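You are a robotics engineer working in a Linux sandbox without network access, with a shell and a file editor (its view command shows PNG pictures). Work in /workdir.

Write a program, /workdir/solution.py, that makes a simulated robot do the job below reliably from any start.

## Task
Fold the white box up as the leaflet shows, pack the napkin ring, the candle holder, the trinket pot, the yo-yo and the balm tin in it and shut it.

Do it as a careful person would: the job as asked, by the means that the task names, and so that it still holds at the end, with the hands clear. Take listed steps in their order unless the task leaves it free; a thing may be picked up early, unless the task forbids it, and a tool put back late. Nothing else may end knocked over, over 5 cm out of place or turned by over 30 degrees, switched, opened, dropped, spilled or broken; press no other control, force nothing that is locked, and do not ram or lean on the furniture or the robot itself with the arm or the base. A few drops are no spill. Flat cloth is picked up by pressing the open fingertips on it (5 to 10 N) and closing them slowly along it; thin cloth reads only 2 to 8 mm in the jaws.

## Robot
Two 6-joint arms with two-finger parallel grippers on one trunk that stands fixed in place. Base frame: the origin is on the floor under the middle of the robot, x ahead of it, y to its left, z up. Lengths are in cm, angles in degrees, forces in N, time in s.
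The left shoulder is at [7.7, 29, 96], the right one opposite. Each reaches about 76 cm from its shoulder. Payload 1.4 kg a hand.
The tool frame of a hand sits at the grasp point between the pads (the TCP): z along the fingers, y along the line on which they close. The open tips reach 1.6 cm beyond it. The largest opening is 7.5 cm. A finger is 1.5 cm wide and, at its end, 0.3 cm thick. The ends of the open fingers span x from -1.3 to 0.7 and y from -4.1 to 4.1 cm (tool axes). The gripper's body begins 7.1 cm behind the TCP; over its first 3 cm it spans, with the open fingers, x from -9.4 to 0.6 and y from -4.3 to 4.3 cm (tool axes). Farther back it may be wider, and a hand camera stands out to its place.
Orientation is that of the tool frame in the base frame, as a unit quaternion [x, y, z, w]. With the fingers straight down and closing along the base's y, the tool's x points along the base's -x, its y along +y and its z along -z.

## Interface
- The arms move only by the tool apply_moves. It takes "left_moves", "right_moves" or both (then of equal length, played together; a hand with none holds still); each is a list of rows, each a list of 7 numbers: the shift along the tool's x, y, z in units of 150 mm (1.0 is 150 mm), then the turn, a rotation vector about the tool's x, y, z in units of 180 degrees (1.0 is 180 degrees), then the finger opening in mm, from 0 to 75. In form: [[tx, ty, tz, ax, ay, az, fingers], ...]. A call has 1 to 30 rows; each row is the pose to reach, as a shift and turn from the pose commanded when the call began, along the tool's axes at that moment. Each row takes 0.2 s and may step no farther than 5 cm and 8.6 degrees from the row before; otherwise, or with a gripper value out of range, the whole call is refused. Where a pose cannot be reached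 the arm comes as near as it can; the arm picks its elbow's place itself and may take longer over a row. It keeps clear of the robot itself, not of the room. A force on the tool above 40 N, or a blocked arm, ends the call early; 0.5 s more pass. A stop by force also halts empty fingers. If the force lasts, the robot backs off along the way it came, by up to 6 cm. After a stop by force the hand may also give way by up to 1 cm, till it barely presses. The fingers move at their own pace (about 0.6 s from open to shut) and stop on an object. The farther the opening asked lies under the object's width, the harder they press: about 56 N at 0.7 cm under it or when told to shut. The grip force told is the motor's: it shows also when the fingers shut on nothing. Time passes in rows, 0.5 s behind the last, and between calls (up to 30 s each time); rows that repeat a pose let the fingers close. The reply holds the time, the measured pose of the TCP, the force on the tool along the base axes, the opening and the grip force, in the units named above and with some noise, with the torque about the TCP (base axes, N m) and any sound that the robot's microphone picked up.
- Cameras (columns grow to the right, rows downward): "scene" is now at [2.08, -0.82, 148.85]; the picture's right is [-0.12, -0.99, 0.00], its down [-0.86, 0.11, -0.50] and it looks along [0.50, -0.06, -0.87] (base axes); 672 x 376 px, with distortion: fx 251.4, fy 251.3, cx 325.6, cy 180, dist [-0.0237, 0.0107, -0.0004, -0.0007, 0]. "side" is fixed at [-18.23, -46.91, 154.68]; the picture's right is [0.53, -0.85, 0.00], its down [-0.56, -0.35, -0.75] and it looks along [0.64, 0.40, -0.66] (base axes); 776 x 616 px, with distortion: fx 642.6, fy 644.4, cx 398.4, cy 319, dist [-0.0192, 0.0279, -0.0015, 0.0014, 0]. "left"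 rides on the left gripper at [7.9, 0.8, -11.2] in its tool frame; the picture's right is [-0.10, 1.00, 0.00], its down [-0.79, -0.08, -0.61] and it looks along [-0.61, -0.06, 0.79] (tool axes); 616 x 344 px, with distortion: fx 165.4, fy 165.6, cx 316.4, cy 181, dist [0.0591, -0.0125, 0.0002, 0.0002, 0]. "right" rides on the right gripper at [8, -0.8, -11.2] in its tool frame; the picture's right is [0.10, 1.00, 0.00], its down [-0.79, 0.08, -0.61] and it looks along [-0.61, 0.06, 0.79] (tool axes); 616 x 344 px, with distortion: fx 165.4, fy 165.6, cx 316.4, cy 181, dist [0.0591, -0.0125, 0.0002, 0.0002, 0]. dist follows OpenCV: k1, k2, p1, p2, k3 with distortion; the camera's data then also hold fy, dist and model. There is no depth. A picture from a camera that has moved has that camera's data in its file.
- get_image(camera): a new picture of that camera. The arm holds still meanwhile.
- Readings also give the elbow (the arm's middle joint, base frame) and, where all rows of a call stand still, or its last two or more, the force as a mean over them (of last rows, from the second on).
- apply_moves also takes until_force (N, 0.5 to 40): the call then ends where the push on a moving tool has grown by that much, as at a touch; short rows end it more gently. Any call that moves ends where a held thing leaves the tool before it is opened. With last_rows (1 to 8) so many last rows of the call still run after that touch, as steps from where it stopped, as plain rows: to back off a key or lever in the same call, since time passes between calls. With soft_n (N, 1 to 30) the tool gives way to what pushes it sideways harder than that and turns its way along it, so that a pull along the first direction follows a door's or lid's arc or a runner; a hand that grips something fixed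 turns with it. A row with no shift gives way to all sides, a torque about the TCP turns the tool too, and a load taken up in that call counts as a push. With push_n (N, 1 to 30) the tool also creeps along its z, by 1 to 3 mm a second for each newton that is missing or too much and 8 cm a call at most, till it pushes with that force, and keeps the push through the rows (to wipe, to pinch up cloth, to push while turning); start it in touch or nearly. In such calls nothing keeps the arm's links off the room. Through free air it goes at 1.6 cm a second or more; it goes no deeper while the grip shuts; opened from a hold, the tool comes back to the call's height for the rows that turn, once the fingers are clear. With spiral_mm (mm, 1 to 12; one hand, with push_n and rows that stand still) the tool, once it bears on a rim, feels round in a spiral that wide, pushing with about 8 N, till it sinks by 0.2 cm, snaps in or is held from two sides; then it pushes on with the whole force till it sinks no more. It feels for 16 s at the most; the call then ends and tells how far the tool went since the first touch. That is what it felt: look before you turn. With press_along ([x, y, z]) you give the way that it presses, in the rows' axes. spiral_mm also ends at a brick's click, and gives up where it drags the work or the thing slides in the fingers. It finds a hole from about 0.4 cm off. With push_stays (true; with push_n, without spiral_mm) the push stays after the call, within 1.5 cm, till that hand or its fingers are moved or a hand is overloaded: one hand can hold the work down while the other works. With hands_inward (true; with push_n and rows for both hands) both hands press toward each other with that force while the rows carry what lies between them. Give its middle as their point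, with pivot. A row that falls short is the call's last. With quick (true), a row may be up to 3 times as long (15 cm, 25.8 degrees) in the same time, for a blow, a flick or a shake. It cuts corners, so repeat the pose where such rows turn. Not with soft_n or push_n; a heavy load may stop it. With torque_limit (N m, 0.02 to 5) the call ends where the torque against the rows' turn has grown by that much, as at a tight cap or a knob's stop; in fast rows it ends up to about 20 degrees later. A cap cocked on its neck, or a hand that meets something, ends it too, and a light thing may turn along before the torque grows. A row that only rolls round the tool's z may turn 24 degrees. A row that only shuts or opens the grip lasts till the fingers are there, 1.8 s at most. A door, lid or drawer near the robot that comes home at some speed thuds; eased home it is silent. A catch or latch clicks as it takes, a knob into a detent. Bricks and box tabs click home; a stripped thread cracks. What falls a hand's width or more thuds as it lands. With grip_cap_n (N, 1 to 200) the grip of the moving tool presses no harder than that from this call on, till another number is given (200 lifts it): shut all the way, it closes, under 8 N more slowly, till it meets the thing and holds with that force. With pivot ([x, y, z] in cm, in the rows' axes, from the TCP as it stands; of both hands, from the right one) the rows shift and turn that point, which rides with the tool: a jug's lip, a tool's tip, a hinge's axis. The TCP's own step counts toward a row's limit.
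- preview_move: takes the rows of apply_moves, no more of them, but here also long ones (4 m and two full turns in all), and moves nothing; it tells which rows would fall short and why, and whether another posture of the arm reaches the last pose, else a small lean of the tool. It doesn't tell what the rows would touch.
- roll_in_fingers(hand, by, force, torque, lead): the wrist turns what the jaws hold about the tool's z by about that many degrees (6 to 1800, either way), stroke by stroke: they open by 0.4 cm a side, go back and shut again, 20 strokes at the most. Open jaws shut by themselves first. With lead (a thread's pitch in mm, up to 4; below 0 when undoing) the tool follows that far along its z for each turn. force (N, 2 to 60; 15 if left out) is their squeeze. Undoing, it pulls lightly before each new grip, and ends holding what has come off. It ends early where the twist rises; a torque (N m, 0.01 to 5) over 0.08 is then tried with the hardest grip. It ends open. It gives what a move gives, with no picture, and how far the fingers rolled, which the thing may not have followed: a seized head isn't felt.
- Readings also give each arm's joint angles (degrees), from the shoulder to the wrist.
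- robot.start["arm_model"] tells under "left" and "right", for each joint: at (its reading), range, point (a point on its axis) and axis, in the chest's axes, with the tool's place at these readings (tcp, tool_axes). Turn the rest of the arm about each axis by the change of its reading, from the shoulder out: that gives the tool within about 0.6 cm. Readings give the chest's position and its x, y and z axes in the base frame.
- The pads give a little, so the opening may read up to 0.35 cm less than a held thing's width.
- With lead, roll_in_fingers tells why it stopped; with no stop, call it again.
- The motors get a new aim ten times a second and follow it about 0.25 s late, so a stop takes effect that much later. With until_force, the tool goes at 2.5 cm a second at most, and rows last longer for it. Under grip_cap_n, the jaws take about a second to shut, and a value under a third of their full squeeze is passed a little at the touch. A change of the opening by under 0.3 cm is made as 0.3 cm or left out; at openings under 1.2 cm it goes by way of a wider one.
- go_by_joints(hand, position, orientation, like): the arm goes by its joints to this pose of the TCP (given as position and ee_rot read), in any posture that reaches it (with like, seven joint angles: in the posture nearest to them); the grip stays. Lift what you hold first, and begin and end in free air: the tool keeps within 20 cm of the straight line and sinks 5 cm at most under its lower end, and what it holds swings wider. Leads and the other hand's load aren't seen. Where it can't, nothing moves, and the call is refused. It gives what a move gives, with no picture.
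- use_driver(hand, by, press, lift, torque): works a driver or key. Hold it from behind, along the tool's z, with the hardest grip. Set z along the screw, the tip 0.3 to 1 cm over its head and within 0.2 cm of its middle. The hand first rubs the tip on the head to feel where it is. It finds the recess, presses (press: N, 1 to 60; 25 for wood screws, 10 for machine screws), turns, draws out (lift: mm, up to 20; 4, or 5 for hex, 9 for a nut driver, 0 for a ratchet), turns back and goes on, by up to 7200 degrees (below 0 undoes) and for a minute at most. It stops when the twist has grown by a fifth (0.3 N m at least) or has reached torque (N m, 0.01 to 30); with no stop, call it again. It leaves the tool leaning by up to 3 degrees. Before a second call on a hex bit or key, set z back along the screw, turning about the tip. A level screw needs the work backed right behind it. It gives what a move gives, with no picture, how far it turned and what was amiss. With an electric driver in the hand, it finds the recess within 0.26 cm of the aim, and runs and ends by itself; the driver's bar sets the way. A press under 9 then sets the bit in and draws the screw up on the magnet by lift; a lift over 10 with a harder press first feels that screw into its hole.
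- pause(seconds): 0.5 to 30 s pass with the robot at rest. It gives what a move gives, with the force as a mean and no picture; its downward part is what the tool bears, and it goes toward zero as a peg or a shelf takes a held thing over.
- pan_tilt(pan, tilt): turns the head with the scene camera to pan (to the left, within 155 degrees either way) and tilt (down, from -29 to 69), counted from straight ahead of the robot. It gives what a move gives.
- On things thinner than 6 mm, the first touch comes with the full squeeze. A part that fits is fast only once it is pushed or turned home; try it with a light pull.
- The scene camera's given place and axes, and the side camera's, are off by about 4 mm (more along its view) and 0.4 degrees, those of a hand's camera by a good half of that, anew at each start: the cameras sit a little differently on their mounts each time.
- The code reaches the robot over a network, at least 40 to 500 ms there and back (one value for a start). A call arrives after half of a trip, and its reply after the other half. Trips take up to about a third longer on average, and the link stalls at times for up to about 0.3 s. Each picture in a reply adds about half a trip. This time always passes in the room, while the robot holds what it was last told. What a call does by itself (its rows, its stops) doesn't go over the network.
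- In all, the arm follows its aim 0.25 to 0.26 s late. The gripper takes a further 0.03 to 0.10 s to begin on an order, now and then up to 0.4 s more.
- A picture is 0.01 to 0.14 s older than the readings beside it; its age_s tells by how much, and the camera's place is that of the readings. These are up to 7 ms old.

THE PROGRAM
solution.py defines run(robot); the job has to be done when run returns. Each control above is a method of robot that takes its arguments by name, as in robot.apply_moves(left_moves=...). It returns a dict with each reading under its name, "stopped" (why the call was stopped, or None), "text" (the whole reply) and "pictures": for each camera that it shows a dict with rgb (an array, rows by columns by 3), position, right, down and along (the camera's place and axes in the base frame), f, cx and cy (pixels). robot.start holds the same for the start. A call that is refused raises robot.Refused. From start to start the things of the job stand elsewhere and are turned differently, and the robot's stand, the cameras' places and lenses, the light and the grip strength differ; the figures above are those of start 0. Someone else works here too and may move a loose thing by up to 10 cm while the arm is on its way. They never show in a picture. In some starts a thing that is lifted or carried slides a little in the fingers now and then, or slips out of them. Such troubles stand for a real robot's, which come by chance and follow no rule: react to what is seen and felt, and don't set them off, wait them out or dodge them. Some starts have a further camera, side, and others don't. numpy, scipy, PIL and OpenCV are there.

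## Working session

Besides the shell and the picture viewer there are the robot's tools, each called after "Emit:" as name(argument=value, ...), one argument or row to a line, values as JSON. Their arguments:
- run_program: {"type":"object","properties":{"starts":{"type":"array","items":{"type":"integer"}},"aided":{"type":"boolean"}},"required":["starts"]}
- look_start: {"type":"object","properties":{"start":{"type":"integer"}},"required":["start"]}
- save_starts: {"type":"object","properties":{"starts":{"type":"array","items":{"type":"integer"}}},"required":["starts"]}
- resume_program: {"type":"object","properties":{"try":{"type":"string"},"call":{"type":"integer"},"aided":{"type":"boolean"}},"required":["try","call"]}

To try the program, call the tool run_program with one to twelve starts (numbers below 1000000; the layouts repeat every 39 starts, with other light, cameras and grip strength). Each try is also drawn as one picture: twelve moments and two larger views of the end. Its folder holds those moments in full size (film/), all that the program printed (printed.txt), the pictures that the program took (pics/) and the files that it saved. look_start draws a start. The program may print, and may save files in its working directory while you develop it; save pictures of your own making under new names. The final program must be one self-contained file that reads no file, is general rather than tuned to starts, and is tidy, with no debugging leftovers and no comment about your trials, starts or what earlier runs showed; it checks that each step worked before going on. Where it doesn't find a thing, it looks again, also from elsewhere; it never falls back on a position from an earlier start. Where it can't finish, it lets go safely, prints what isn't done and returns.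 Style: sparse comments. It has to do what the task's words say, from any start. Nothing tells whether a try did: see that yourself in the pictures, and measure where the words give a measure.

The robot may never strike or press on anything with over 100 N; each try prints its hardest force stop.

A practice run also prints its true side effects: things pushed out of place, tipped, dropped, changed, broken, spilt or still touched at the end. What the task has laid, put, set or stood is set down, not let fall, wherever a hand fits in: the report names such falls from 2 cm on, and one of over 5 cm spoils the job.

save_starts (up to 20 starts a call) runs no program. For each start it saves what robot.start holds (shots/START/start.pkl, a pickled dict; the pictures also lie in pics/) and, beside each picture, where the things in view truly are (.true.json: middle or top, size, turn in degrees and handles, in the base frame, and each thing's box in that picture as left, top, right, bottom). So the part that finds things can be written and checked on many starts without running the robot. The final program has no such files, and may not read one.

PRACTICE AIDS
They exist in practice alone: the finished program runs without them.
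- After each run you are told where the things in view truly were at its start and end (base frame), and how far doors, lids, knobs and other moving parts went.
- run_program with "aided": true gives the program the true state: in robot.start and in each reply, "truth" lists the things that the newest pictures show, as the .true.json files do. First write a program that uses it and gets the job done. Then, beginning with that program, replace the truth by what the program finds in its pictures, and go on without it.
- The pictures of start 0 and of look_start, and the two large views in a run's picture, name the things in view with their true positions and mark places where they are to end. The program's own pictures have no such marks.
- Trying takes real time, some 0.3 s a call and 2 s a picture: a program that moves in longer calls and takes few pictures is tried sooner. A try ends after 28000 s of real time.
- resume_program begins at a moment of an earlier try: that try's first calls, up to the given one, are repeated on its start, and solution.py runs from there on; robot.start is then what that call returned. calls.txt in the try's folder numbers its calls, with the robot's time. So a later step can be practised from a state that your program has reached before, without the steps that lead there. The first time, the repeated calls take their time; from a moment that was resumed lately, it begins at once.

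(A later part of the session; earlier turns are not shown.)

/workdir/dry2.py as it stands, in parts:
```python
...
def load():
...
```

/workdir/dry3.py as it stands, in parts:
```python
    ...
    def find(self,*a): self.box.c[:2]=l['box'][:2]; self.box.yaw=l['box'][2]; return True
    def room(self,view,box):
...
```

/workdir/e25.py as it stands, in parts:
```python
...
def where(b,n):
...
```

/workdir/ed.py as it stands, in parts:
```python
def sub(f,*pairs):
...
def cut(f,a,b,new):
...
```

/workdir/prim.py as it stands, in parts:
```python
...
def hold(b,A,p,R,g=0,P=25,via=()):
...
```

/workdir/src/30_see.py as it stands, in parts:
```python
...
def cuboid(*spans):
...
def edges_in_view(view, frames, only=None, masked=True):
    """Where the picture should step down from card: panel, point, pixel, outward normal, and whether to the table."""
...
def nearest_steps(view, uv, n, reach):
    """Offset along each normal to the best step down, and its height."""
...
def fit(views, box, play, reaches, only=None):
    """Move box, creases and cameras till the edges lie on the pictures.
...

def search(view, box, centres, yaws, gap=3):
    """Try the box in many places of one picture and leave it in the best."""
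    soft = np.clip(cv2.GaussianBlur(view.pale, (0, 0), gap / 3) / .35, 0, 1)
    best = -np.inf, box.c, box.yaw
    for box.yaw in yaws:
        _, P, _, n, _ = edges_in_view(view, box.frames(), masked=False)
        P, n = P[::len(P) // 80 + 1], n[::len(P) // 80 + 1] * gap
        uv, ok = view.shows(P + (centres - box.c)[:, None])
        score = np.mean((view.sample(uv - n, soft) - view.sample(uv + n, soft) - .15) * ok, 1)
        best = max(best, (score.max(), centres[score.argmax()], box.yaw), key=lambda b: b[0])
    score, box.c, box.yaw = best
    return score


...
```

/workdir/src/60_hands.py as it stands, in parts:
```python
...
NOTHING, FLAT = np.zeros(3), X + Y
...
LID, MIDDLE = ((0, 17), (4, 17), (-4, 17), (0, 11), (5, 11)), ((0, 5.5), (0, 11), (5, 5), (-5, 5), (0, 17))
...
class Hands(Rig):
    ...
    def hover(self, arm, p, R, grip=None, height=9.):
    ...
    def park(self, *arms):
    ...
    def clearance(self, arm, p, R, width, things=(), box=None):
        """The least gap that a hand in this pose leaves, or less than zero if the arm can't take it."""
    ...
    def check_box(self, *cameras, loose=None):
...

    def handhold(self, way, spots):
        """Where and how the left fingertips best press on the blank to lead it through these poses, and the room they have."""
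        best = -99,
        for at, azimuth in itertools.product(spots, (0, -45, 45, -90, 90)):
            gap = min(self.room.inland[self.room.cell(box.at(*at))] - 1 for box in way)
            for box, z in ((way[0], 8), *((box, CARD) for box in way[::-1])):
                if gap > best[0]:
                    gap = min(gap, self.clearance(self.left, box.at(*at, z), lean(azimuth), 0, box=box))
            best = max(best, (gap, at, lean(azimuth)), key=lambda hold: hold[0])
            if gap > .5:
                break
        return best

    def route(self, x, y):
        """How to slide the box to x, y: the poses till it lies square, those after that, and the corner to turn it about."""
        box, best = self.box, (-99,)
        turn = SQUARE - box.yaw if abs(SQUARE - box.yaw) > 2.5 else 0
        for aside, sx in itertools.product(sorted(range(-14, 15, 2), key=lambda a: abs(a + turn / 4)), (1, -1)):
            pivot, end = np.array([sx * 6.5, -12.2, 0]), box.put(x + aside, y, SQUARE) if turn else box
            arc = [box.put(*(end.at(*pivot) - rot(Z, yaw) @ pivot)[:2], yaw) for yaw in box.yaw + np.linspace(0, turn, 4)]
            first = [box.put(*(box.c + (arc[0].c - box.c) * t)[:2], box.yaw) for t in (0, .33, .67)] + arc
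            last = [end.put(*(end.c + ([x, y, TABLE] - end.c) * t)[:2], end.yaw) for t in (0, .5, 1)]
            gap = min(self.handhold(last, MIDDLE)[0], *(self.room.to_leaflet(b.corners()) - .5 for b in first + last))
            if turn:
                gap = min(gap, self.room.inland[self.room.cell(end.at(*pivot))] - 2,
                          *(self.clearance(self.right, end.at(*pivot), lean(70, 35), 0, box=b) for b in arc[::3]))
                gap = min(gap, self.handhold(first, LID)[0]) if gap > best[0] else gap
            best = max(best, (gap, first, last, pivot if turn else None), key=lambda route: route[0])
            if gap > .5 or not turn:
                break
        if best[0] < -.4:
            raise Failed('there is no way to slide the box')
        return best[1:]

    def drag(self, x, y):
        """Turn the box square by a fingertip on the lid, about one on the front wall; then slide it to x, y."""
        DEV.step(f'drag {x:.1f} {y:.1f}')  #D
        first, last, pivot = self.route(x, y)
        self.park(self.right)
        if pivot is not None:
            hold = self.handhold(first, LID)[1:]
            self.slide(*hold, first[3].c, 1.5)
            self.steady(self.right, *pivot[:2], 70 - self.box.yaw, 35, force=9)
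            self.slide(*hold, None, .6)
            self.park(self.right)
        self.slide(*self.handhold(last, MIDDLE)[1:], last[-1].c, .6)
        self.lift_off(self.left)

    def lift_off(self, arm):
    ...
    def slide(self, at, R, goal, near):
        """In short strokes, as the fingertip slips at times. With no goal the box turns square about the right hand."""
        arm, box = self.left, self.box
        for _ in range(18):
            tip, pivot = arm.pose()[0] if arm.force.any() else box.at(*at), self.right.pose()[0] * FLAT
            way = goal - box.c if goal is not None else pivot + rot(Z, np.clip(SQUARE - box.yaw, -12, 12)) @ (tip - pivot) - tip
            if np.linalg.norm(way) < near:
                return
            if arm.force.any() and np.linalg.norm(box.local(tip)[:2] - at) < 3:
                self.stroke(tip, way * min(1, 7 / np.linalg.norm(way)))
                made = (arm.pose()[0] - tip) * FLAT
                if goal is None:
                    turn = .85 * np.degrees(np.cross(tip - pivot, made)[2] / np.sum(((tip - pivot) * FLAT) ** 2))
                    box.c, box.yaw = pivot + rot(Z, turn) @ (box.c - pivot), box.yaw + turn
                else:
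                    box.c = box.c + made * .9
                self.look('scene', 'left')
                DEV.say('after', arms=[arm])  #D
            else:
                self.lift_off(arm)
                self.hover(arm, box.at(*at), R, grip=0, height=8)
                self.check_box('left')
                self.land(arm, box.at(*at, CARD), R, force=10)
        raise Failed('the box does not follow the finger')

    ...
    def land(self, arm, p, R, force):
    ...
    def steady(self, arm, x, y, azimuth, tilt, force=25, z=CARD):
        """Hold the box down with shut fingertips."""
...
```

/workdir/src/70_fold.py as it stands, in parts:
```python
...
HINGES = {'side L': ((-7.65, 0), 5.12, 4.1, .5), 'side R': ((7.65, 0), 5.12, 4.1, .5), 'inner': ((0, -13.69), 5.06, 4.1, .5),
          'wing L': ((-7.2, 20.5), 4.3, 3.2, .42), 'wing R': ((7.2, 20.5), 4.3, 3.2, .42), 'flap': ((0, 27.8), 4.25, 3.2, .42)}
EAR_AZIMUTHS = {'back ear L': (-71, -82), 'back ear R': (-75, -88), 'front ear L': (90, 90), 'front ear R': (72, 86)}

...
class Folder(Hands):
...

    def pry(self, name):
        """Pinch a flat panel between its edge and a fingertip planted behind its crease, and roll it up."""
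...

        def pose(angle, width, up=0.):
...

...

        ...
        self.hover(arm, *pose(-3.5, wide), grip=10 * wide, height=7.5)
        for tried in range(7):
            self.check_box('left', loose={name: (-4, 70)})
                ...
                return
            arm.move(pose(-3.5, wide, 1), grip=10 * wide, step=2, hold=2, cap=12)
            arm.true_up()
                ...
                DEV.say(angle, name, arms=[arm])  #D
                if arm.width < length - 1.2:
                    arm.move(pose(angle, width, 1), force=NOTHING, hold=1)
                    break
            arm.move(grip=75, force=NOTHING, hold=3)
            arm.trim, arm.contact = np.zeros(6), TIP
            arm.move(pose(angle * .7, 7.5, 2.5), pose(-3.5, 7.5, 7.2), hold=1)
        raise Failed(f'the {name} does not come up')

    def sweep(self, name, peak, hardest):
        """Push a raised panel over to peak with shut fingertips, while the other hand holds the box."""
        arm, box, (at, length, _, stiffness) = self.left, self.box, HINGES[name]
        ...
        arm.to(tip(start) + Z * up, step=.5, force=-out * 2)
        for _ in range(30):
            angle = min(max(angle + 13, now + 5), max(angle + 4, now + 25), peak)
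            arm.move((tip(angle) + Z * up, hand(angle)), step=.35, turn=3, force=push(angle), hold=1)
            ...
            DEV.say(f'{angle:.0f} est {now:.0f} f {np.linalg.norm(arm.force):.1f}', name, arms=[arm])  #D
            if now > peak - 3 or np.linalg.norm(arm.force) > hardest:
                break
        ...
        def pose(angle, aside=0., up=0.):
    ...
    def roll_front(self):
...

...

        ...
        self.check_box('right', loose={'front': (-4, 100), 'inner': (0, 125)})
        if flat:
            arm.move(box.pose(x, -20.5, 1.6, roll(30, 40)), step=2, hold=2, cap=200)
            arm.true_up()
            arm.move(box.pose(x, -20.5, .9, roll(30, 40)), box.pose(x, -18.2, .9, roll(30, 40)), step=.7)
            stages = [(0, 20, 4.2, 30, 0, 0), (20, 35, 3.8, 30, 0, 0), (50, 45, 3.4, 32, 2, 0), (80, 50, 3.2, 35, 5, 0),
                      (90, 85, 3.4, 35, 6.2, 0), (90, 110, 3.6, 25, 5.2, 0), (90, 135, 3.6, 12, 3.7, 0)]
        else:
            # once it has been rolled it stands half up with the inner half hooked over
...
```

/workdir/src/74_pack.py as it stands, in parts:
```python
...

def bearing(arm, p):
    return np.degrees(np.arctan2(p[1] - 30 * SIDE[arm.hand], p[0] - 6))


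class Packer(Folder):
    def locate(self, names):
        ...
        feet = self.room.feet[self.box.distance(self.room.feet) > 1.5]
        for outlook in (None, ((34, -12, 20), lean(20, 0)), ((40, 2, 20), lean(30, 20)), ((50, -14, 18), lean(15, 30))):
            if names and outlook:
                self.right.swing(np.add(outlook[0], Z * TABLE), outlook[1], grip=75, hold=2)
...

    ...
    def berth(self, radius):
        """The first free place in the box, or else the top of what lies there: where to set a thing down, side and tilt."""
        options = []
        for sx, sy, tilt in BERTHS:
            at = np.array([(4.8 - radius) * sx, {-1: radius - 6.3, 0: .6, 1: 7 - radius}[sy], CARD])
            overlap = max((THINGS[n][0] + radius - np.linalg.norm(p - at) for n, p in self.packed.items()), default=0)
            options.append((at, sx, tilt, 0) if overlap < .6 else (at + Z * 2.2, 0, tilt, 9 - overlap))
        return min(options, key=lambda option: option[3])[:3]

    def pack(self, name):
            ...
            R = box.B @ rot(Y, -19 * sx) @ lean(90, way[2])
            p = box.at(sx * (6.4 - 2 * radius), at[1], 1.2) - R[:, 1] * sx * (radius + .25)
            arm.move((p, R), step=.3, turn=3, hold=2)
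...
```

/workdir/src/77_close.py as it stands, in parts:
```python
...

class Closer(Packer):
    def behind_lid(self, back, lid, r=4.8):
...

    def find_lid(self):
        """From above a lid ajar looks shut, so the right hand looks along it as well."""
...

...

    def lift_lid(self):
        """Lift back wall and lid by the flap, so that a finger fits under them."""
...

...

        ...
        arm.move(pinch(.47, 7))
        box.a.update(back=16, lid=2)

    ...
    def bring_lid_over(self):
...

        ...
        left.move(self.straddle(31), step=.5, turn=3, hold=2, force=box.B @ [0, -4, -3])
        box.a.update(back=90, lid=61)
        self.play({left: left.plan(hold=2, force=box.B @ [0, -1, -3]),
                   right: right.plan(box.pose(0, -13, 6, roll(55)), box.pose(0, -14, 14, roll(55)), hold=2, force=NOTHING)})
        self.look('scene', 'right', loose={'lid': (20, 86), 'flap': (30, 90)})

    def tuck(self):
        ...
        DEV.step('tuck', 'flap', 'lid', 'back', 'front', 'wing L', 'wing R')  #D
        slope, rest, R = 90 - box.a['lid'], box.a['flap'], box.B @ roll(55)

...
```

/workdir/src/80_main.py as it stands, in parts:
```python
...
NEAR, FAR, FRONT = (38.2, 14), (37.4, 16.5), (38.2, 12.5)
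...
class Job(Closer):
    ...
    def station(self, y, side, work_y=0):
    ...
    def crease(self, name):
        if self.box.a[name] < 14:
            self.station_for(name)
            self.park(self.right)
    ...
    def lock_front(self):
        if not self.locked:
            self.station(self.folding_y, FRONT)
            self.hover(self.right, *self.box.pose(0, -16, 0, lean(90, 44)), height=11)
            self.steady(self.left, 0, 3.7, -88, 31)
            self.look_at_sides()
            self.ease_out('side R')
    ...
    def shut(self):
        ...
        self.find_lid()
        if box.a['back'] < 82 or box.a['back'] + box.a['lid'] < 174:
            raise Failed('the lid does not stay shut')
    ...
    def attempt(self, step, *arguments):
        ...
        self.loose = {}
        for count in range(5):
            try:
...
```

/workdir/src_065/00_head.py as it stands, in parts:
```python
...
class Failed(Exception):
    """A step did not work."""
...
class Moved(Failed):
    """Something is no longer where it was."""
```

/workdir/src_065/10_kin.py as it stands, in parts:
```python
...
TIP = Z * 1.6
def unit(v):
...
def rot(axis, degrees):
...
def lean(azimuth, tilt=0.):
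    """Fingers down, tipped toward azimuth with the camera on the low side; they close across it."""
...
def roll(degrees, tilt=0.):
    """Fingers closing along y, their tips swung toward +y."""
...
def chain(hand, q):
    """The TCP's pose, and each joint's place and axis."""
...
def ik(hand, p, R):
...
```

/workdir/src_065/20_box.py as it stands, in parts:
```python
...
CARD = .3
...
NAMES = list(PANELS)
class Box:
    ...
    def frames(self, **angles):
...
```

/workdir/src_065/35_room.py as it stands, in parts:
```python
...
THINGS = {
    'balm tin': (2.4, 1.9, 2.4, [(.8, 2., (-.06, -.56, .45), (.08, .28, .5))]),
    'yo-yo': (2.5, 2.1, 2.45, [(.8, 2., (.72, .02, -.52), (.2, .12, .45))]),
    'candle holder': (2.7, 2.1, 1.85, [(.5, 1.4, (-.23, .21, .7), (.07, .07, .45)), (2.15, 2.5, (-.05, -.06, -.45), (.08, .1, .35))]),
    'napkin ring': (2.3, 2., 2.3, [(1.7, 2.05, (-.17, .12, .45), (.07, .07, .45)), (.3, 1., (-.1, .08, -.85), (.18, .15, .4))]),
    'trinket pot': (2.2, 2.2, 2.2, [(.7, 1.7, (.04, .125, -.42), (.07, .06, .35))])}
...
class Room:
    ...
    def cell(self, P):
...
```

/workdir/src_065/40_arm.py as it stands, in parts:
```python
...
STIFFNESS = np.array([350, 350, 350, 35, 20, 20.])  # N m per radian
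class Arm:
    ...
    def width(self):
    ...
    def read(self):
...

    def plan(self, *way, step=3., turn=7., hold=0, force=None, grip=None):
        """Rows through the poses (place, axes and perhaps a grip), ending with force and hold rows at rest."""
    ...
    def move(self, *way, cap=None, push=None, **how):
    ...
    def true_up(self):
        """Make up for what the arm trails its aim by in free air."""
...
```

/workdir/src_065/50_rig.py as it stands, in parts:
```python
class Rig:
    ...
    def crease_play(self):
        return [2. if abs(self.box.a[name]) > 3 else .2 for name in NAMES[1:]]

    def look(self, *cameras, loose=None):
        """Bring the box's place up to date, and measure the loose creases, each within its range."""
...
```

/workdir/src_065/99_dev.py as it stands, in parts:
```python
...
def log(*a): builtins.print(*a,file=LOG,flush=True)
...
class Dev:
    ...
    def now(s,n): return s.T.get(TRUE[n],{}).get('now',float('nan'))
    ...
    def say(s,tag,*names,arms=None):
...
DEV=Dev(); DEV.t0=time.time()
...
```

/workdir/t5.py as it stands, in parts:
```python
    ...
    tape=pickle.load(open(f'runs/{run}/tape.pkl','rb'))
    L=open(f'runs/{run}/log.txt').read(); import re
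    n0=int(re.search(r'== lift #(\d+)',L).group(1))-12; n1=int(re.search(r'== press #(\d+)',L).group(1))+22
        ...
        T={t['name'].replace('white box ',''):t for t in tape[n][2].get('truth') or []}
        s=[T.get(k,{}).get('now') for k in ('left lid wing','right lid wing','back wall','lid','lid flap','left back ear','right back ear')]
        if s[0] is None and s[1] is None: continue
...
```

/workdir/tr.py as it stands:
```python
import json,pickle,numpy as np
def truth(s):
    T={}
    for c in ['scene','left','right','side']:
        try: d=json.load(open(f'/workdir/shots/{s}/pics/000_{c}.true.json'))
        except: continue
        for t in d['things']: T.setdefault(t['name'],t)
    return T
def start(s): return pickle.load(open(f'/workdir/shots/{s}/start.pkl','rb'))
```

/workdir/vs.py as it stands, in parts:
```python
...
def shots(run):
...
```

View /workdir/v/a.png

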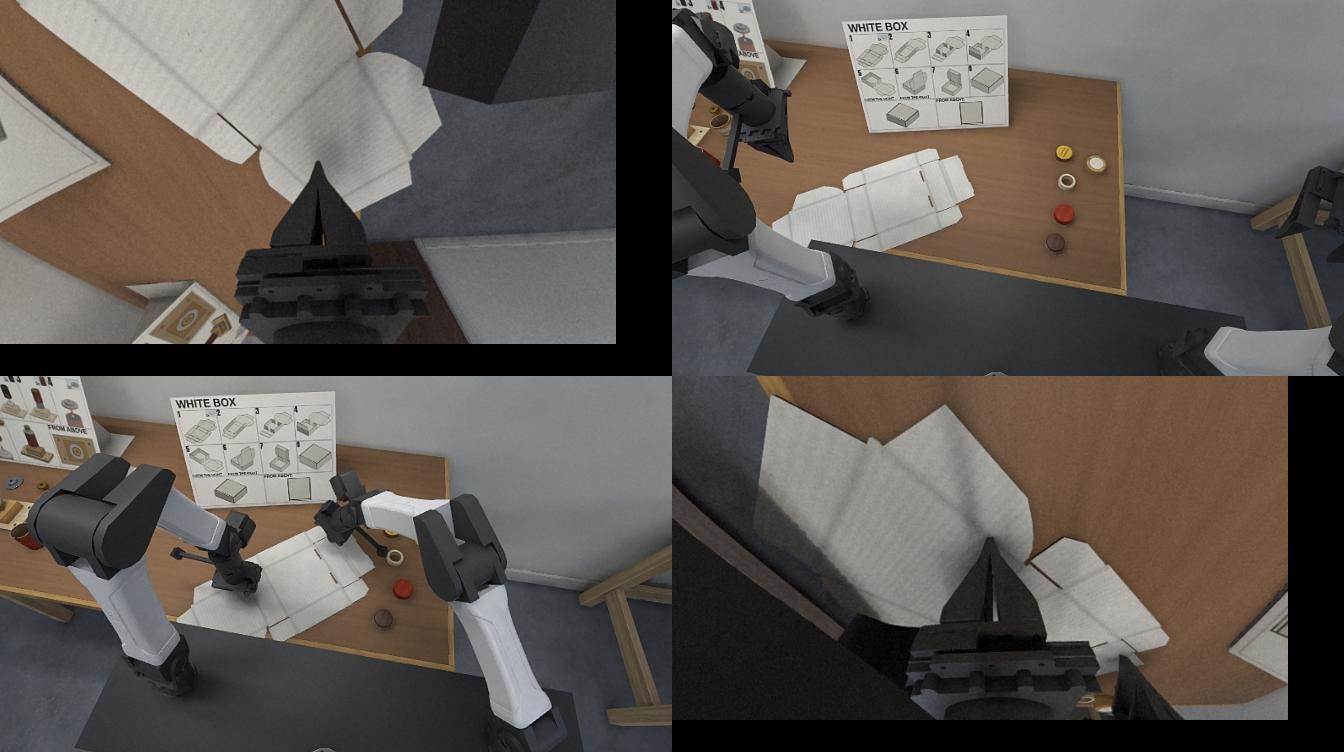

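```bash
cd /workdir && cat > t6.py <<'E'
import re,glob,collections,numpy as np
for f in sorted(glob.glob('runs/06[456]_*/log.txt')):
    L=open(f).read(); s=''
    i=L.find('== drag'); j=L.find('== learn',i); prev=None; n=0
    for line in L[i:j].split('\n'):
        if line.startswith('== steady'): s+=' |PIVOT'
        if line.startswith('== drag'): s+=' |D'
        if '!!' in line: s+=' STOP'
        a=re.search(r'stroke \[(.*?)\].*F\[(.*?)\]',line)
        if a: way=np.array(a.group(1).split(),float); F=np.array(a.group(2).split(','),float)
        a=re.search(r'look s l .*?moved \S+ \[(.*?)\] (\S+)',line)
        b=re.search(r'after \| l \[(.*?)\]',line)
        c=re.search(r'look l ',line)
        if c: prev=None
        if b:
            p=np.array(b.group(1).split(),float)[:2]
            if prev is None: prev=min([(0,17),(4,17),(-4,17),(0,11),(5,11),(0,5.5),(5,5),(-5,5)],key=lambda q:np.linalg.norm(p-q)); 
            s+=f' {np.linalg.norm(way):.0f}/{np.linalg.norm(p-prev):.1f}'; prev=p
    print(f[5:16],s[:190])
E
python3 t6.py
```

```text
064_start11  |D 4/0.0 |PIVOT 6/0.3 6/0.3 6/0.4 6/0.4 5/0.2 3/0.3 6/0.6 4/0.5 1/0.1 |D |PIVOT 3/0.1 1/0.0 1/0.1 1/0.0 1/0.0
064_start21 
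064_start35  |D 6/0.5 4/0.4 |PIVOT 6/0.2 6/0.3 6/0.2 6/0.2 6/0.1 5/0.2 4/0.2 1/0.0 1/0.0 1/0.0 1/0.0 1/0.0 1/0.0 1/0.0 6/0.5 6/0.7 5/0.5 1/0.1 |D |PIVOT 4/0.5 2/0.3 1/0.0
064_start4/  |D 5/0.2 |PIVOT 6/0.6 6/0.9 6/0.6 6/1.3 6/0.8 6/1.0 6/1.0 5/1.4 1/0.2 6/0.3 6/0.4 6/0.3 3/0.2 1/0.1 |D 2/0.2 |PIVOT 5/0.7 3/0.7 1/0.1 2/0.1
065_start0/  |D 7/0.2 3/0.2 |PIVOT 6/0.5 6/0.4 5/0.2 3/0.2 1/0.0 6/0.3 1/0.1
065_start15 
065_start21  |D 3/0.7 |PIVOT 6/5.2 6/1.6 6/0.3 6/1.6 6/1.1 6/1.3 6/1.4 3/0.7 1/0.3 7/0.2 1/0.0
065_start28  |D 5/0.5 |PIVOT 3/0.4 1/0.0 2/0.2 1/0.1
065_start35  |D 7/0.8 3/0.3 |PIVOT 6/0.4 6/0.4 6/0.4 6/0.5 3/0.3 7/1.1 6/0.7 2/0.2
065_start36 
065_start4/  |D 5/0.2 |PIVOT 6/1.1 6/1.2 6/1.3 6/1.3 6/1.1 4/1.1 1/0.2 7/0.1 5/0.1
065_start5/  |D 7/0.6 |PIVOT 6/0.4 3/0.2 3/0.2
066_start1/  |D 6/0.7 3/0.4 |PIVOT 5/0.9 2/0.5 1/0.0 3/0.2
066_start12  |D STOP |D STOP |D 7/2.0 7/0.5 STOP |D 7/1.5 3/0.8 |PIVOT 6/4.1 6/4.8 6/1.1 6/0.9 6/1.0 6/0.8 6/0.8 6/0.5 6/0.7 6/0.3
066_start2/  |D 7/0.9 5/0.5 |PIVOT 4/0.3 1/0.0
066_start3/  |D 6/0.7 3/0.4 |PIVOT 6/0.6 3/0.4 3/0.3
066_start44  |D 7/0.6 2/0.1 |PIVOT 6/0.6 4/0.1 4/0.5
066_start54 
066_start6/  |D 7/0.8 5/0.9 |PIVOT 5/0.8 1/0.1 4/0.3
066_start7/  |D 7/0.6 2/0.3 |PIVOT 3/0.4 2/0.2 1/0.1
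066_start75  |D 7/1.0 |PIVOT 4/0.4 2/0.1
066_start9/  |D 6/0.8 |PIVOT 5/0.3 2/0.1 3/0.1
```

```bash
cd /workdir && sed -n 1,34p src/10_kin.py; cat > t8.py <<'E'
from vs import *
import re
def C(hand,q):
    p,R,j,a=chain(hand,q); J=np.cross(a,p+R@TIP-j); return J.T/STIFFNESS/100@J
for run in ('066_start12','065_start21','065_start4','066_start3','065_start35'):
    tape=pickle.load(open(f'runs/{run}/tape.pkl','rb')); print(run); out=[]
    for n,(name,kw,r) in enumerate(tape[:300]):
        if name=='apply_moves' and kw.get('push_n') and len(kw['left_moves'])>7:
            r0=[t[2] for t in tape[:n] if 'left_position' in t[2]][-1]; R=Rot.from_quat(r0['left_ee_rot']).as_matrix(); p=np.array(r0['left_position'])
            q=ik('left',p,R); d=unit((R@kw['left_moves'][-1][:3])*FLAT); c=C('left',q)
            out.append(f"#{n} p{p[:2].round()} az{np.degrees(np.arctan2(-R[1,0],-R[0,0])):.0f} dir{np.degrees(np.arctan2(d[1],d[0])):.0f} dig{(c@d)[2]/c[2,2]:.2f} Fz{r['left_wrist_force'][2]:.0f}"+(' STOP' if r['stopped'] else ''))
    print('\n'.join(' | '.join(out[i:i+3]) for i in range(0,min(12,len(out)),3)))
E
python3 t8.py
```

```text
# ---------------------------------------------------------------- kinematics

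SIDE = {'left': 1, 'right': -1}
LIMITS = np.array([[-148, 173], [-88, 118], [25, 175], [-87, 87], [2, 178], [-118, 118.]])
FLANGE = np.array([[0, 0, 1.], [0, 1, 0], [-1, 0, 0]])
TIP = Z * 1.6


def unit(v):
    return np.asarray(v, float) / np.linalg.norm(v)


def cos_sin(degrees):
    return math.cos(math.radians(degrees)), math.sin(math.radians(degrees))


def rot(axis, degrees):
    x, y, z = axis
    c, s = cos_sin(degrees)
    K = np.array([[0, -z, y], [z, 0, -x], [-y, x, 0]])
    return np.eye(3) + s * K + (1 - c) * K @ K


def turned(vector):
    return Rot.from_rotvec(np.radians(vector)).as_matrix()


def turn_of(R):
    return np.degrees(Rot.from_matrix(R).as_rotvec())


def lean(azimuth, tilt=0.):
    """Fingers down, tipped toward azimuth with the camera on the low side; they close across it."""
    return rot(Z, azimuth) @ rot(Y, -tilt) @ np.diag([-1., 1, -1])
066_start12
#91 p[24. 49.] az86 dir-85 dig0.29 Fz3 STOP | #106 p[24. 48.] az86 dir-86 dig0.30 Fz7 STOP | #121 p[24. 48.] az86 dir-86 dig0.34 Fz2
#125 p[25. 39.] az86 dir-90 dig0.88 Fz16 | #129 p[25. 32.] az86 dir-92 dig1.27 Fz12 STOP | #159 p[26. 31.] az-94 dir-102 dig-1.81 Fz9
#172 p[23. 21.] az-94 dir56 dig1.74 Fz15 | #176 p[26. 27.] az-94 dir43 dig2.02 Fz21 | #188 p[25. 26.] az-94 dir49 dig1.98 Fz24
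#200 p[26. 27.] az-94 dir46 dig1.99 Fz14 | #212 p[26. 28.] az-94 dir44 dig1.97 Fz23 | #224 p[27. 29.] az-94 dir41 dig1.97 Fz20
065_start21
#76 p[25. 28.] az-90 dir-62 dig-1.14 Fz10 | #86 p[26. 25.] az-90 dir47 dig1.39 Fz-1 | #98 p[28. 27.] az-90 dir39 dig1.28 Fz8
#110 p[28. 28.] az-90 dir37 dig1.26 Fz13 | #122 p[29. 29.] az-90 dir35 dig1.24 Fz2 | #134 p[31. 31.] az-90 dir32 dig1.15 Fz1
#146 p[32. 32.] az-90 dir28 dig1.07 Fz9 | #150 p[37. 35.] az-90 dir18 dig0.88 Fz13 | #154 p[43. 37.] az-90 dir10 dig0.68 Fz12
#184 p[43. 26.] az-0 dir-161 dig0.14 Fz12
065_start4
#53 p[34. 39.] az1 dir-139 dig-0.14 Fz13 | #63 p[30. 35.] az1 dir22 dig-0.11 Fz10 | #67 p[34. 38.] az1 dir14 dig-0.08 Fz12
#71 p[39. 39.] az1 dir5 dig-0.02 Fz10 | #83 p[40. 40.] az1 dir3 dig0.05 Fz13 | #87 p[45. 40.] az1 dir-6 dig0.07 Fz11
#91 p[49. 40.] az1 dir-14 dig0.07 Fz11 | #122 p[51. 28.] az1 dir-174 dig-0.16 Fz7 | #126 p[44. 27.] az1 dir-172 dig-0.15 Fz9
066_start3
#40 p[28. 30.] az-46 dir-0 dig0.25 Fz11 | #55 p[36. 31.] az-46 dir21 dig0.56 Fz12
065_start35
#52 p[51. 40.] az-48 dir-126 dig-0.60 Fz12 | #66 p[46. 33.] az-48 dir160 dig-0.13 Fz10 | #70 p[42. 35.] az-48 dir172 dig-0.31 Fz10
#74 p[38. 36.] az-48 dir180 dig-0.36 Fz13 | #78 p[34. 36.] az-48 dir-172 dig-0.51 Fz11 | #99 p[28. 25.] az-47 dir-9 dig0.04 Fz13
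#103 p[34. 25.] az-47 dir-10 dig0.16 Fz11
```

```bash
cd /workdir && cat > t9.py <<'E'
from vs import *
import re
def support(views,box):
    tot=0
    for v in views:
        _,_,uv,n,bare=edges_in_view(v,box.frames())
        off,h=nearest_steps(v,uv[bare],n[bare],2)
        tot+=np.sum(np.where((abs(off)<1.2)&(h>.07),1,-1))
    return tot
states=(0,0),(16,2),(40,8),(57,5),(55,25),(60,50),(78,45),(90,58),(90,70),(90,81),(88,92)
for run in sys.argv[1:]:
    L=open(f'runs/{run}/log.txt').read()
    V=shots(run); pairs=[(a,b) for a,b in zip(V,V[1:]) if a.cam=='scene' and b.cam=='right' and b.s['n']==a.s['n']+1 and a.s['tag'] in ('press','tuck','over')]
    for a,b in pairs[:7]:
        res=[]
        for st in states:
            box=copy.deepcopy(a.box); box.a['back'],box.a['lid']=st
            vs=[copy.copy(a),copy.copy(b)]
            play=np.r_[1,1,2,[4 if name in ('back','lid','flap') else 1 for name in NAMES[1:]]]
            fit(vs,box,play,[8,5,3,2,2]); res.append((support(vs,box),round(box.a['back']),round(box.a['lid'])))
        T=b.s['T']; print(run[4:],a.s['n'],a.s['tag'],'true',T['back wall']['now'],T['lid']['now'],T['lid flap']['now'],'best',*sorted(res)[::-1][:3],'shut',res[-1])
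E
python3 t9.py 066_start{44,75,1,2,3,7,9} | sed 's/np.int64//g'
```

```text
start44 695 over true 90.5 57.9 51.4 best ((173), 88, 61) ((164), 90, 59) ((81), 89, 80) shut ((46), 89, 91)
start44 716 press true 87.6 92.8 86.9 best ((161), 86, 45) ((149), 84, 50) ((147), 87, 92) shut ((147), 87, 92)
start44 724 press true 87.6 92.8 86.9 best ((170), 87, 92) ((159), 87, 45) ((151), 85, 50) shut ((170), 87, 92)
start44 740 over true 87.6 92.6 87.2 best ((187), 90, 92) ((168), 91, 81) ((143), 88, 68) shut ((187), 90, 92)
start44 750 tuck true 87.6 92.6 87.1 best ((187), 86, 45) ((159), 84, 50) ((148), 87, 58) shut ((127), 86, 87)
start44 766 over true 87.5 91.9 88.0 best ((200), 90, 93) ((137), 88, 68) ((123), 91, 83) shut ((200), 90, 93)
start44 776 tuck true 87.5 91.9 87.7 best ((188), 86, 45) ((179), 87, 92) ((170), 84, 50) shut ((179), 87, 92)
start75 624 over true 90.5 57.4 47.9 best ((173), 91, 58) ((165), 89, 59) ((96), 90, 80) shut ((70), 91, 89)
start75 645 press true 89.4 79.5 30.3 best ((217), 50, 51) ((172), 57, 35) ((131), 88, 92) shut ((131), 88, 92)
start75 653 press true 89.4 52.1 30.3 best ((228), 50, 51) ((185), 58, 34) ((138), 88, 92) shut ((138), 88, 92)
start75 676 over true 84.9 68.7 30.3 best ((94), 86, 68) ((83), 84, 81) ((82), 84, 92) shut ((82), 84, 92)
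start75 697 press true 90.0 79.2 28.8 best ((201), 50, 52) ((172), 58, 34) ((130), 88, 92) shut ((130), 88, 92)
start75 705 press true 90.0 52.6 28.8 best ((228), 51, 51) ((193), 58, 34) ((136), 89, 92) shut ((136), 89, 92)
start75 728 over true 85.2 67.4 28.8 best ((82), 86, 67) ((70), 86, 81) ((69), 85, 92) shut ((69), 85, 92)
start1 1168 over true 90.5 59.7 48.1 best ((146), 90, 61) ((140), 91, 60) ((76), 90, 78) shut ((30), 91, 88)
start1 1189 press true 87.0 86.4 91.3 best ((158), 86, 92) ((149), 87, 85) ((92), 87, 72) shut ((158), 86, 92)
start1 1197 press true 87.0 86.4 91.3 best ((155), 88, 85) ((137), 87, 92) ((109), 86, 48) shut ((137), 87, 92)
start1 1203 press true 87.0 92.9 86.9 best ((200), 88, 92) ((192), 87, 47) ((162), 88, 60) shut ((200), 88, 92)
start2 704 over true 90.5 57.4 47.9 best ((171), 89, 60) ((149), 90, 58) ((72), 89, 80) shut ((32), 90, 89)
start2 725 press true 87.1 87.0 91.1 best ((149), 87, 86) ((138), 87, 92) ((94), 85, 43) shut ((138), 87, 92)
start2 733 press true 87.1 87.0 91.1 best ((152), 88, 85) ((144), 87, 92) ((93), 84, 50) shut ((144), 87, 92)
start2 739 press true 87.1 87.0 91.1 best ((145), 88, 86) ((135), 87, 92) ((103), 88, 72) shut ((135), 87, 92)
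start2 747 press true 87.1 87.0 91.1 best ((164), 88, 85) ((154), 87, 92) ((101), 84, 50) shut ((154), 87, 92)
start2 753 press true 87.1 93.3 86.5 best ((179), 88, 92) ((165), 87, 45) ((161), 85, 49) shut ((179), 88, 92)
start2 761 press true 87.1 93.3 86.5 best ((211), 88, 92) ((174), 88, 47) ((156), 86, 51) shut ((211), 88, 92)
start3 613 over true 90.5 59.9 49.0 best ((160), 90, 60) ((155), 92, 59) ((81), 91, 78) shut ((71), 92, 86)
start3 634 press true 88.5 92.8 87.1 best ((204), 89, 92) ((137), 90, 59) ((134), 88, 44) shut ((204), 89, 92)
start7 630 over true 90.5 56.7 50.4 best ((134), 89, 60) ((131), 87, 61) ((51), 88, 80) shut ((-31), 92, 88)
start7 651 press true 87.5 92.0 87.6 best ((187), 85, 45) ((173), 86, 82) ((158), 86, 92) shut ((158), 86, 92)
start7 659 press true 87.5 92.0 87.6 best ((182), 86, 45) ((163), 87, 82) ((153), 87, 61) shut ((149), 86, 92)
start7 675 over true 87.5 92.0 87.6 best ((194), 89, 92) ((171), 91, 76) ((124), 88, 68) shut ((194), 89, 92)
start7 685 tuck true 87.5 92.0 87.6 best ((193), 85, 45) ((193), 83, 49) ((160), 86, 60) shut ((150), 86, 92)
start7 701 over true 87.5 92.0 87.6 best ((194), 90, 92) ((172), 90, 79) ((132), 87, 68) shut ((194), 90, 92)
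start7 711 tuck true 87.5 92.0 87.6 best ((197), 84, 49) ((192), 85, 45) ((158), 86, 59) shut ((147), 86, 92)
start9 675 over true 90.5 59.2 48.8 best ((152), 90, 61) ((150), 88, 62) ((83), 88, 79) shut ((57), 90, 89)
start9 696 press true 89.5 77.6 25.8 best ((246), 50, 59) ((225), 54, 54) ((155), 57, 32) shut ((67), 79, 84)
start9 704 press true 89.5 51.6 31.9 best ((234), 50, 59) ((190), 56, 36) ((166), 60, 47) shut ((141), 88, 92)
start9 727 over true 87.8 64.8 27.1 best ((108), 87, 67) ((80), 87, 57) ((70), 87, 81) shut ((68), 87, 92)
start9 737 tuck true 67.5 53.6 27.1 best ((229), 52, 54) ((224), 56, 49) ((102), 59, 30) shut ((96), 86, 92)
start9 760 over true 89.0 65.0 26.7 best ((111), 87, 70) ((103), 87, 79) ((97), 87, 92) shut ((97), 87, 92)
start9 770 tuck true 66.7 53.7 26.7 best ((227), 52, 55) ((101), 58, 29) ((98), 90, 96) shut ((98), 90, 96)
```

```bash
cd /workdir && cat > t9.py <<'E'
from vs import *
import re
def support(views,box):
    tot=0
    for v in views:
        _,_,uv,n,bare=edges_in_view(v,box.frames())
        off,h=nearest_steps(v,uv[bare],n[bare],2)
        tot+=np.sum(np.where((abs(off)<1.2)&(h>.07),1,-1))
    return int(tot)
for run in sys.argv[1:]:
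    V=shots(run); pairs=[(a,b) for a,b in zip(V,V[1:]) if a.cam=='scene' and b.cam=='right' and b.s['n']==a.s['n']+1 and a.s['tag'] in ('over',)]
    for a,b in pairs[:2]:
        res=[]; T=b.s['T']
        if T['lid']['now']>85: continue
        for st in ((90,58,49),(86,68,49),(90,58,30),(86,68,30),(90,58,68),(86,68,68)):
            box=copy.deepcopy(a.box); box.a['back'],box.a['lid'],box.a['flap']=st
            vs=[copy.copy(a),copy.copy(b)]
            play=np.r_[1,1,2,[{'back':1,'lid':3,'flap':4}.get(name,1) for name in NAMES[1:]]]
            fit(vs,box,play,[6,4,3,2,2]); res.append((support(vs,box),round(box.a['back']+box.a['lid']-90),round(box.a['flap'])))
        print(run[4:],a.s['n'],'true',round(T['back wall']['now']+T['lid']['now']-90),T['lid flap']['now'],'prior',res[0],'others',*sorted(res[1:])[::-1][:3])
E
python3 t9.py 066_start{44,75,1,2,3,6,7,9} 065_start{0,4,21,28,35}
```

```text
start44 695 true 58 51.4 prior (164, 59, 52) others (176, 59, 42) (170, 59, 53) (167, 59, 52)
start75 624 true 58 47.9 prior (173, 58, 48) others (172, 58, 38) (170, 58, 55) (131, 60, 47)
start75 676 true 64 30.3 prior (138, 61, 45) others (173, 64, 41) (166, 64, 31) (161, 64, 52)
start1 1168 true 60 48.1 prior (162, 61, 48) others (181, 61, 41) (169, 61, 46) (167, 61, 48)
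start2 704 true 58 47.9 prior (146, 58, 48) others (166, 59, 46) (163, 58, 38) (154, 59, 54)
start3 613 true 60 49.0 prior (153, 61, 50) others (170, 61, 41) (167, 61, 49) (165, 61, 51)
start6 584 true 58 48.5 prior (177, 58, 49) others (181, 59, 48) (181, 59, 41) (156, 58, 50)
start7 630 true 57 50.4 prior (134, 58, 50) others (144, 58, 52) (138, 58, 40) (136, 59, 51)
start9 675 true 60 48.8 prior (163, 60, 49) others (158, 60, 51) (153, 60, 40) (144, 61, 49)
start9 727 true 63 27.1 prior (123, 60, 40) others (151, 63, 27) (150, 63, 38) (104, 63, 67)
start0 643 true 57 48.4 prior (164, 57, 48) others (176, 57, 39) (160, 57, 54) (132, 60, 48)
start4 663 true 59 49.1 prior (151, 59, 50) others (158, 60, 50) (158, 59, 40) (157, 60, 49)
start21 718 true 57 49.5 prior (172, 58, 50) others (177, 58, 40) (176, 58, 49) (174, 58, 50)
start28 665 true 58 49.9 prior (166, 59, 50) others (171, 59, 41) (166, 59, 51) (163, 59, 49)
start35 654 true 56 45.7 prior (147, 57, 45) others (154, 57, 45) (153, 57, 33) (149, 57, 55)
```

```bash
cd /workdir && cat ed.py
cat > p1.py <<'E'
from ed import *
# seeing
sub('src/30_see.py','''def search(view, box, centres, yaws, gap=3):''','''def outline_support(views, box):
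    """How many more points of the box's outline the pictures show than not."""
    support = 0
    for view in views:
        _, _, uv, n, bare = edges_in_view(view, box.frames())
        off, height = nearest_steps(view, uv[bare], n[bare], 2)
        support += np.sum(np.where((abs(off) < 1.2) & (height > .07), 1, -1))
    return support


def search(view, box, centres, yaws, gap=3):''')
sub('src/50_rig.py','''        return [2. if abs(self.box.a[name]) > 3 else .2 for name in NAMES[1:]]
''','''        """A pried crease's angle is only reckoned; the others are flat or have been measured."""
        return [6. if 3 < angle < 35 else 2. if abs(angle) > 3 else .2 for angle in map(self.box.a.get, NAMES[1:])]
''')
sub('src/40_arm.py','''    def plan(self, *way''','''    def dig(self, p, R, way):
        """How much harder the soft arm presses down for each newton of friction that it drags along way."""
        q = self.joints(p, R)
        if q is None:
            return 9.
        tcp, _, joints, axes = chain(self.hand, q)
        levers = np.cross(axes, tcp + R @ TIP - joints)
        give = levers.T / STIFFNESS @ levers
        return give[2] @ way / give[2, 2]

    def plan(self, *way''')
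cut('src/60_hands.py','    def handhold(self','    def route(self','''    def handhold(self, way, spots):
        """The room that the left fingertips have to lead the blank through these poses, where they press on it, and how."""
        arm, holds, best = self.left, [], (-99,)
        for (k, at), azimuth, trail in itertools.product(enumerate(spots), (0, -45, 45, -90, 90), (0, 12, -12, 24)):
            path = [box.at(*at, CARD) for box in way]
            ahead = [unit(b - a + X * .01) for a, b in ((path[0], path[1]), (path[-2], path[-1]))]
            R = rot(np.cross(Z, unit(sum(ahead))), trail) @ lean(azimuth)
            digs = arm.dig(path[0], R, ahead[0]), arm.dig(path[-1], R, ahead[1])
            holds.append((max(.3, max(digs), -.6 * min(digs)) + abs(trail) / 60 + abs(azimuth) / 900 + k / 20, at, R))
        for _, at, R in sorted(holds, key=lambda hold: hold[0]):
            gap = min(self.room.inland[self.room.cell(box.at(*at))] - 1 for box in way)
            for box, z in ((way[0], 8), *((box, CARD) for box in way[::-1])):
                if gap > best[0]:
                    gap = min(gap, self.clearance(arm, box.at(*at, z), R, 0, box=box))
            best = max(best, (gap, at, R), key=lambda hold: hold[0])
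            if gap > .5:
                break
        return best

''')
sub('src/60_hands.py','''                gap = min(gap, self.handhold(first, LID)[0]) if gap > best[0] else gap
''','''                for poses, spots in ((arc, LID), (first[:4], MIDDLE)):
                    gap = min(gap, self.handhold(poses, spots)[0]) if gap > best[0] else gap
''','''            hold = self.handhold(first, LID)[1:]
            self.slide(*hold, first[3].c, 1.5)
            self.steady(self.right, *pivot[:2], 70 - self.box.yaw, 35, force=9)
            self.slide(*hold, None, .6)
            self.park(self.right)
        self.slide(*self.handhold(last, MIDDLE)[1:], last[-1].c, .6)
        self.lift_off(self.left)
''','''            self.slide(*self.handhold(first[:4], MIDDLE)[1:], first[3].c, 1.5)
            self.steady(self.right, *pivot[:2], 70 - self.box.yaw, 35, force=9)
            self.slide(*self.handhold(first[3:], LID)[1:], None, .6)
            self.park(self.right)
        self.slide(*self.handhold(last, MIDDLE)[1:], last[-1].c, .6)
''','''        for _ in range(18):
            tip,''','''        for _ in range(30):
            tip,''','''            if np.linalg.norm(way) < near:
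                return
''','''            if np.linalg.norm(way) < near:
                return self.lift_off(arm)
''','''self.land(arm, box.at(*at, CARD), R, force=10)''','''self.land(arm, box.at(*at, CARD + .7 * abs(R[2, 0])), R, force=10)''')
# pry
cut('src/70_fold.py','        for tried in range(7):','            arm.move(pose(-3.5, wide, 1)','''        for _ in range(7):
            self.check_box('left')
''')
sub('src/70_fold.py','''    def pry(self, name):''','''    def pry(self, name, least):''','''                if arm.width < length - 1.2:
                    arm.move(pose(angle, width, 1), force=NOTHING, hold=1)
                    break
''','''                held = arm.width > length - 1.2
                if not held:
                    arm.move(pose(angle, width, 1), force=NOTHING, hold=1)
                    break
            box.a[name] = 18 + .7 * box.a[name] if held else max(box.a[name], angle / 5)
''','''            arm.move(pose(angle * .7, 7.5, 2.5), pose(-3.5, 7.5, 7.2), hold=1)
''','''            arm.move(pose(angle * .7, 7.5, 2.5), pose(-3.5, 7.5, 7.2), hold=1)
            DEV.say(f'reckoned {box.a[name]:.0f}', name, arms=[arm])  #D
            if box.a[name] > least:
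                return
''','''            if now > peak - 3 or''','''            if now > peak - (3 if angle < 170 else 10) or''',
'''        if flat:
            arm.move(box.pose(x, -20.5, 1.6, roll(30, 40)), step=2, hold=2, cap=200)
            arm.true_up()
            arm.move(box.pose(x, -20.5, .9, roll(30, 40)), box.pose(x, -18.2, .9, roll(30, 40)), step=.7)
            stages = [(0, 20, 4.2, 30, 0, 0), (20, 35, 3.8, 30, 0, 0),''','''        if flat:
            if box.a['inner'] < LEAST_PRY['inner'] - 2:
                raise Failed('the inner wall lies too flat')
            arm.move(box.pose(x, -20.5, 1.9, roll(30, 40)), step=2, hold=2, cap=200)
            arm.true_up()
            arm.move(box.pose(x, -20.5, 1.3, roll(30, 40)), box.pose(x, -18, 1.3, roll(30, 40)), step=.7)
            stages = [(0, 28, 4.1, 30, 0, 0), (20, 38, 3.8, 30, 0, 0),''',
'''EAR_AZIMUTHS =''','''LEAST_PRY = {**dict.fromkeys(HINGES, 14), 'inner': 24}
EAR_AZIMUTHS =''')
sub('src/70_fold.py','def pry(self, name, least):','def pry(self, name):','if box.a[name] > least:','if box.a[name] > LEAST_PRY[name]:')
sub('src/80_main.py','''        if self.box.a[name] < 14:
''','''        if self.box.a[name] < LEAST_PRY[name]:
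''','''        if not self.locked:
            self.station(self.folding_y, FRONT)
''','''        if not self.locked:
            if self.box.a['front'] < 20:
                self.crease('inner')
            self.station(self.folding_y, FRONT)
''','''box.a['back'] + box.a['lid'] < 174''','''box.a['back'] + box.a['lid'] < 176''','for count in range(5):','for count in range(7):')
# pack
sub('src/74_pack.py','''        for outlook in (None, ((34, -12, 20), lean(20, 0)), ((40, 2, 20), lean(30, 20)), ((50, -14, 18), lean(15, 30))):
''','''        for outlook in (None, *SEARCHES):
''','''

def bearing(''','''SEARCHES = [((34, -12, 20), lean(20, 0)), ((29, -24, 17), lean(10, -30)), ((28, -4, 17), lean(45, -30)),
            ((40, 2, 20), lean(30, 20)), ((50, -14, 18), lean(15, 30))]


def bearing(''','(6.4 - 2 * radius)','(6.2 - 2 * radius)','(4.8 - radius) * sx','(4.7 - radius) * sx',
'''            overlap = max((THINGS[n][0] + radius - np.linalg.norm(p - at) for n, p in self.packed.items()), default=0)
''','''            if not sx:
                at = min(at + cuboid(np.linspace(-.6, .6, 7), np.linspace(-.6, .6, 7), [0.]), key=overlap)
''','''options.append((at, sx, tilt, 0) if overlap < .6 else (at + Z * 2.2, 0, tilt, 9 - overlap))''','''options.append((at, sx, tilt, 0) if overlap(at) < .6 else (at + Z * 2.2, 0, tilt, 9 - overlap(at)))''',
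'''        options = []
''','''        def overlap(at):
            return max((THINGS[n][0] + radius - np.linalg.norm(p - at) for n, p in self.packed.items()), default=0)

        options = []
''')
# lid
cut('src/77_close.py','    def find_lid(self)','    def lift_lid','''    def look_at_lid(self, states):
        """From above a lid ajar looks shut, so the right hand looks along it too. Keep the state that fits best."""
        def fitting(angles):
            box, seen = copy.deepcopy(self.box), [copy.copy(view) for view in views]
            box.a['back'], box.a['lid'], box.a['flap'] = angles
            fit(seen, box, np.r_[1, 1, 2, [3 if name in ('back', 'lid', 'flap') else 1 for name in NAMES[1:]]], [8, 5, 3, 2, 2])
            return outline_support(seen, box), box

        views = [self.view('scene'), self.view('right')]
        log('     lids', *sorted(((int(m), *(round(b.a[n]) for n in ('back', 'lid', 'flap'))) for m, b in map(fitting, states)), reverse=True)[:4])  #D
        support, box = max(map(fitting, states), key=lambda result: result[0])
        log('   lid', support, *[f"{box.a[n]:.0f} ({DEV.now(n)})" for n in ('back', 'lid', 'flap')])  #D
        if support < 60:
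            self.look('scene', loose={'back': (-4, 100)})
            raise Moved('the box has moved')
        self.box.c, self.box.yaw = box.c, box.yaw
        self.box.a.update({name: box.a[name] for name in ('back', 'lid', 'flap')})

    def find_lid(self):
        self.park(self.left)
        self.hover(self.right, *self.box.pose(*LID_OUTLOOK), grip=0, height=14)
        ajar = (0, 0), (16, 2), (40, 8), (57, 5), (55, 25), (52, 52), (70, 52), (90, 58), (90, 70)
        self.look_at_lid([(88, 92, 87), (88, 86, 92), (88, 79, 96)] + [(*lid, flap) for lid in ajar for flap in (30, 49, 66)])

''')
sub('src/77_close.py','''class Closer(Packer):''','''LID_OUTLOOK = 0, -14, 14, roll(55)


class Closer(Packer):''','box.pose(0, -14, 14, roll(55)), hold=2','box.pose(*LID_OUTLOOK), hold=2',
'''        self.look('scene', 'right', loose={'lid': (20, 86), 'flap': (30, 90)})
''','''        self.look_at_lid([(*lid, box.a['flap']) for lid in ((90, 40), (90, 58), (86, 68), (88, 80))])
''','''        box.a.update(back=90, lid=61)
''','','''slope, rest, R = 90 - box.a['lid'],''','''slope, rest, R = 180 - box.a['back'] - box.a['lid'],''',
'''        box.a.update(back=16, lid=2)''','''        box.a.update(back=16, lid=2, flap=box.a['flap'] - 1)''')
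E
python3 p1.py && ./build.sh && cat dry3.py | head -90
```

```text
def sub(f,*pairs):
    f='/workdir/src/'+f; s=open(f).read()
    for a,b in zip(pairs[::2],pairs[1::2]):
        assert s.count(a)==1,(f,a,s.count(a)); s=s.replace(a,b)
    open(f,'w').write(s)
def cut(f,a,b,new):
    f='/workdir/src/'+f; s=open(f).read(); i=s.index(a); j=s.index(b,i+1) if b else len(s); open(f,'w').write(s[:i]+new+s[j:])Traceback (most recent call last):
  File "/workdir/p1.py", line 3, in <module>
    sub('src/30_see.py','''def search(view, box, centres, yaws, gap=3):''','''def outline_support(views, box):
    ~~~^^^^^^^^^^^^^^^^^^^^^^^^^^^^^^^^^^^^^^^^^^^^^^^^^^^^^^^^^^^^^^^^^^^^^^^^^^^^^^^^^^^^^^^^^^^^^^^^^^^^^^^
        """How many more points of the box's outline the pictures show than not."""
        ^^^^^^^^^^^^^^^^^^^^^^^^^^^^^^^^^^^^^^^^^^^^^^^^^^^^^^^^^^^^^^^^^^^^^^^^^^^
    ...<7 lines>...
    
    
    def search(view, box, centres, yaws, gap=3):''')
    ^^^^^^^^^^^^^^^^^^^^^^^^^^^^^^^^^^^^^^^^^^^^^^^^
  File "/workdir/ed.py", line 2, in sub
    f='/workdir/src/'+f; s=open(f).read()
                           ~~~~^^^
FileNotFoundError: [Errno 2] No such file or directory: '/workdir/src/src/30_see.py'
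```

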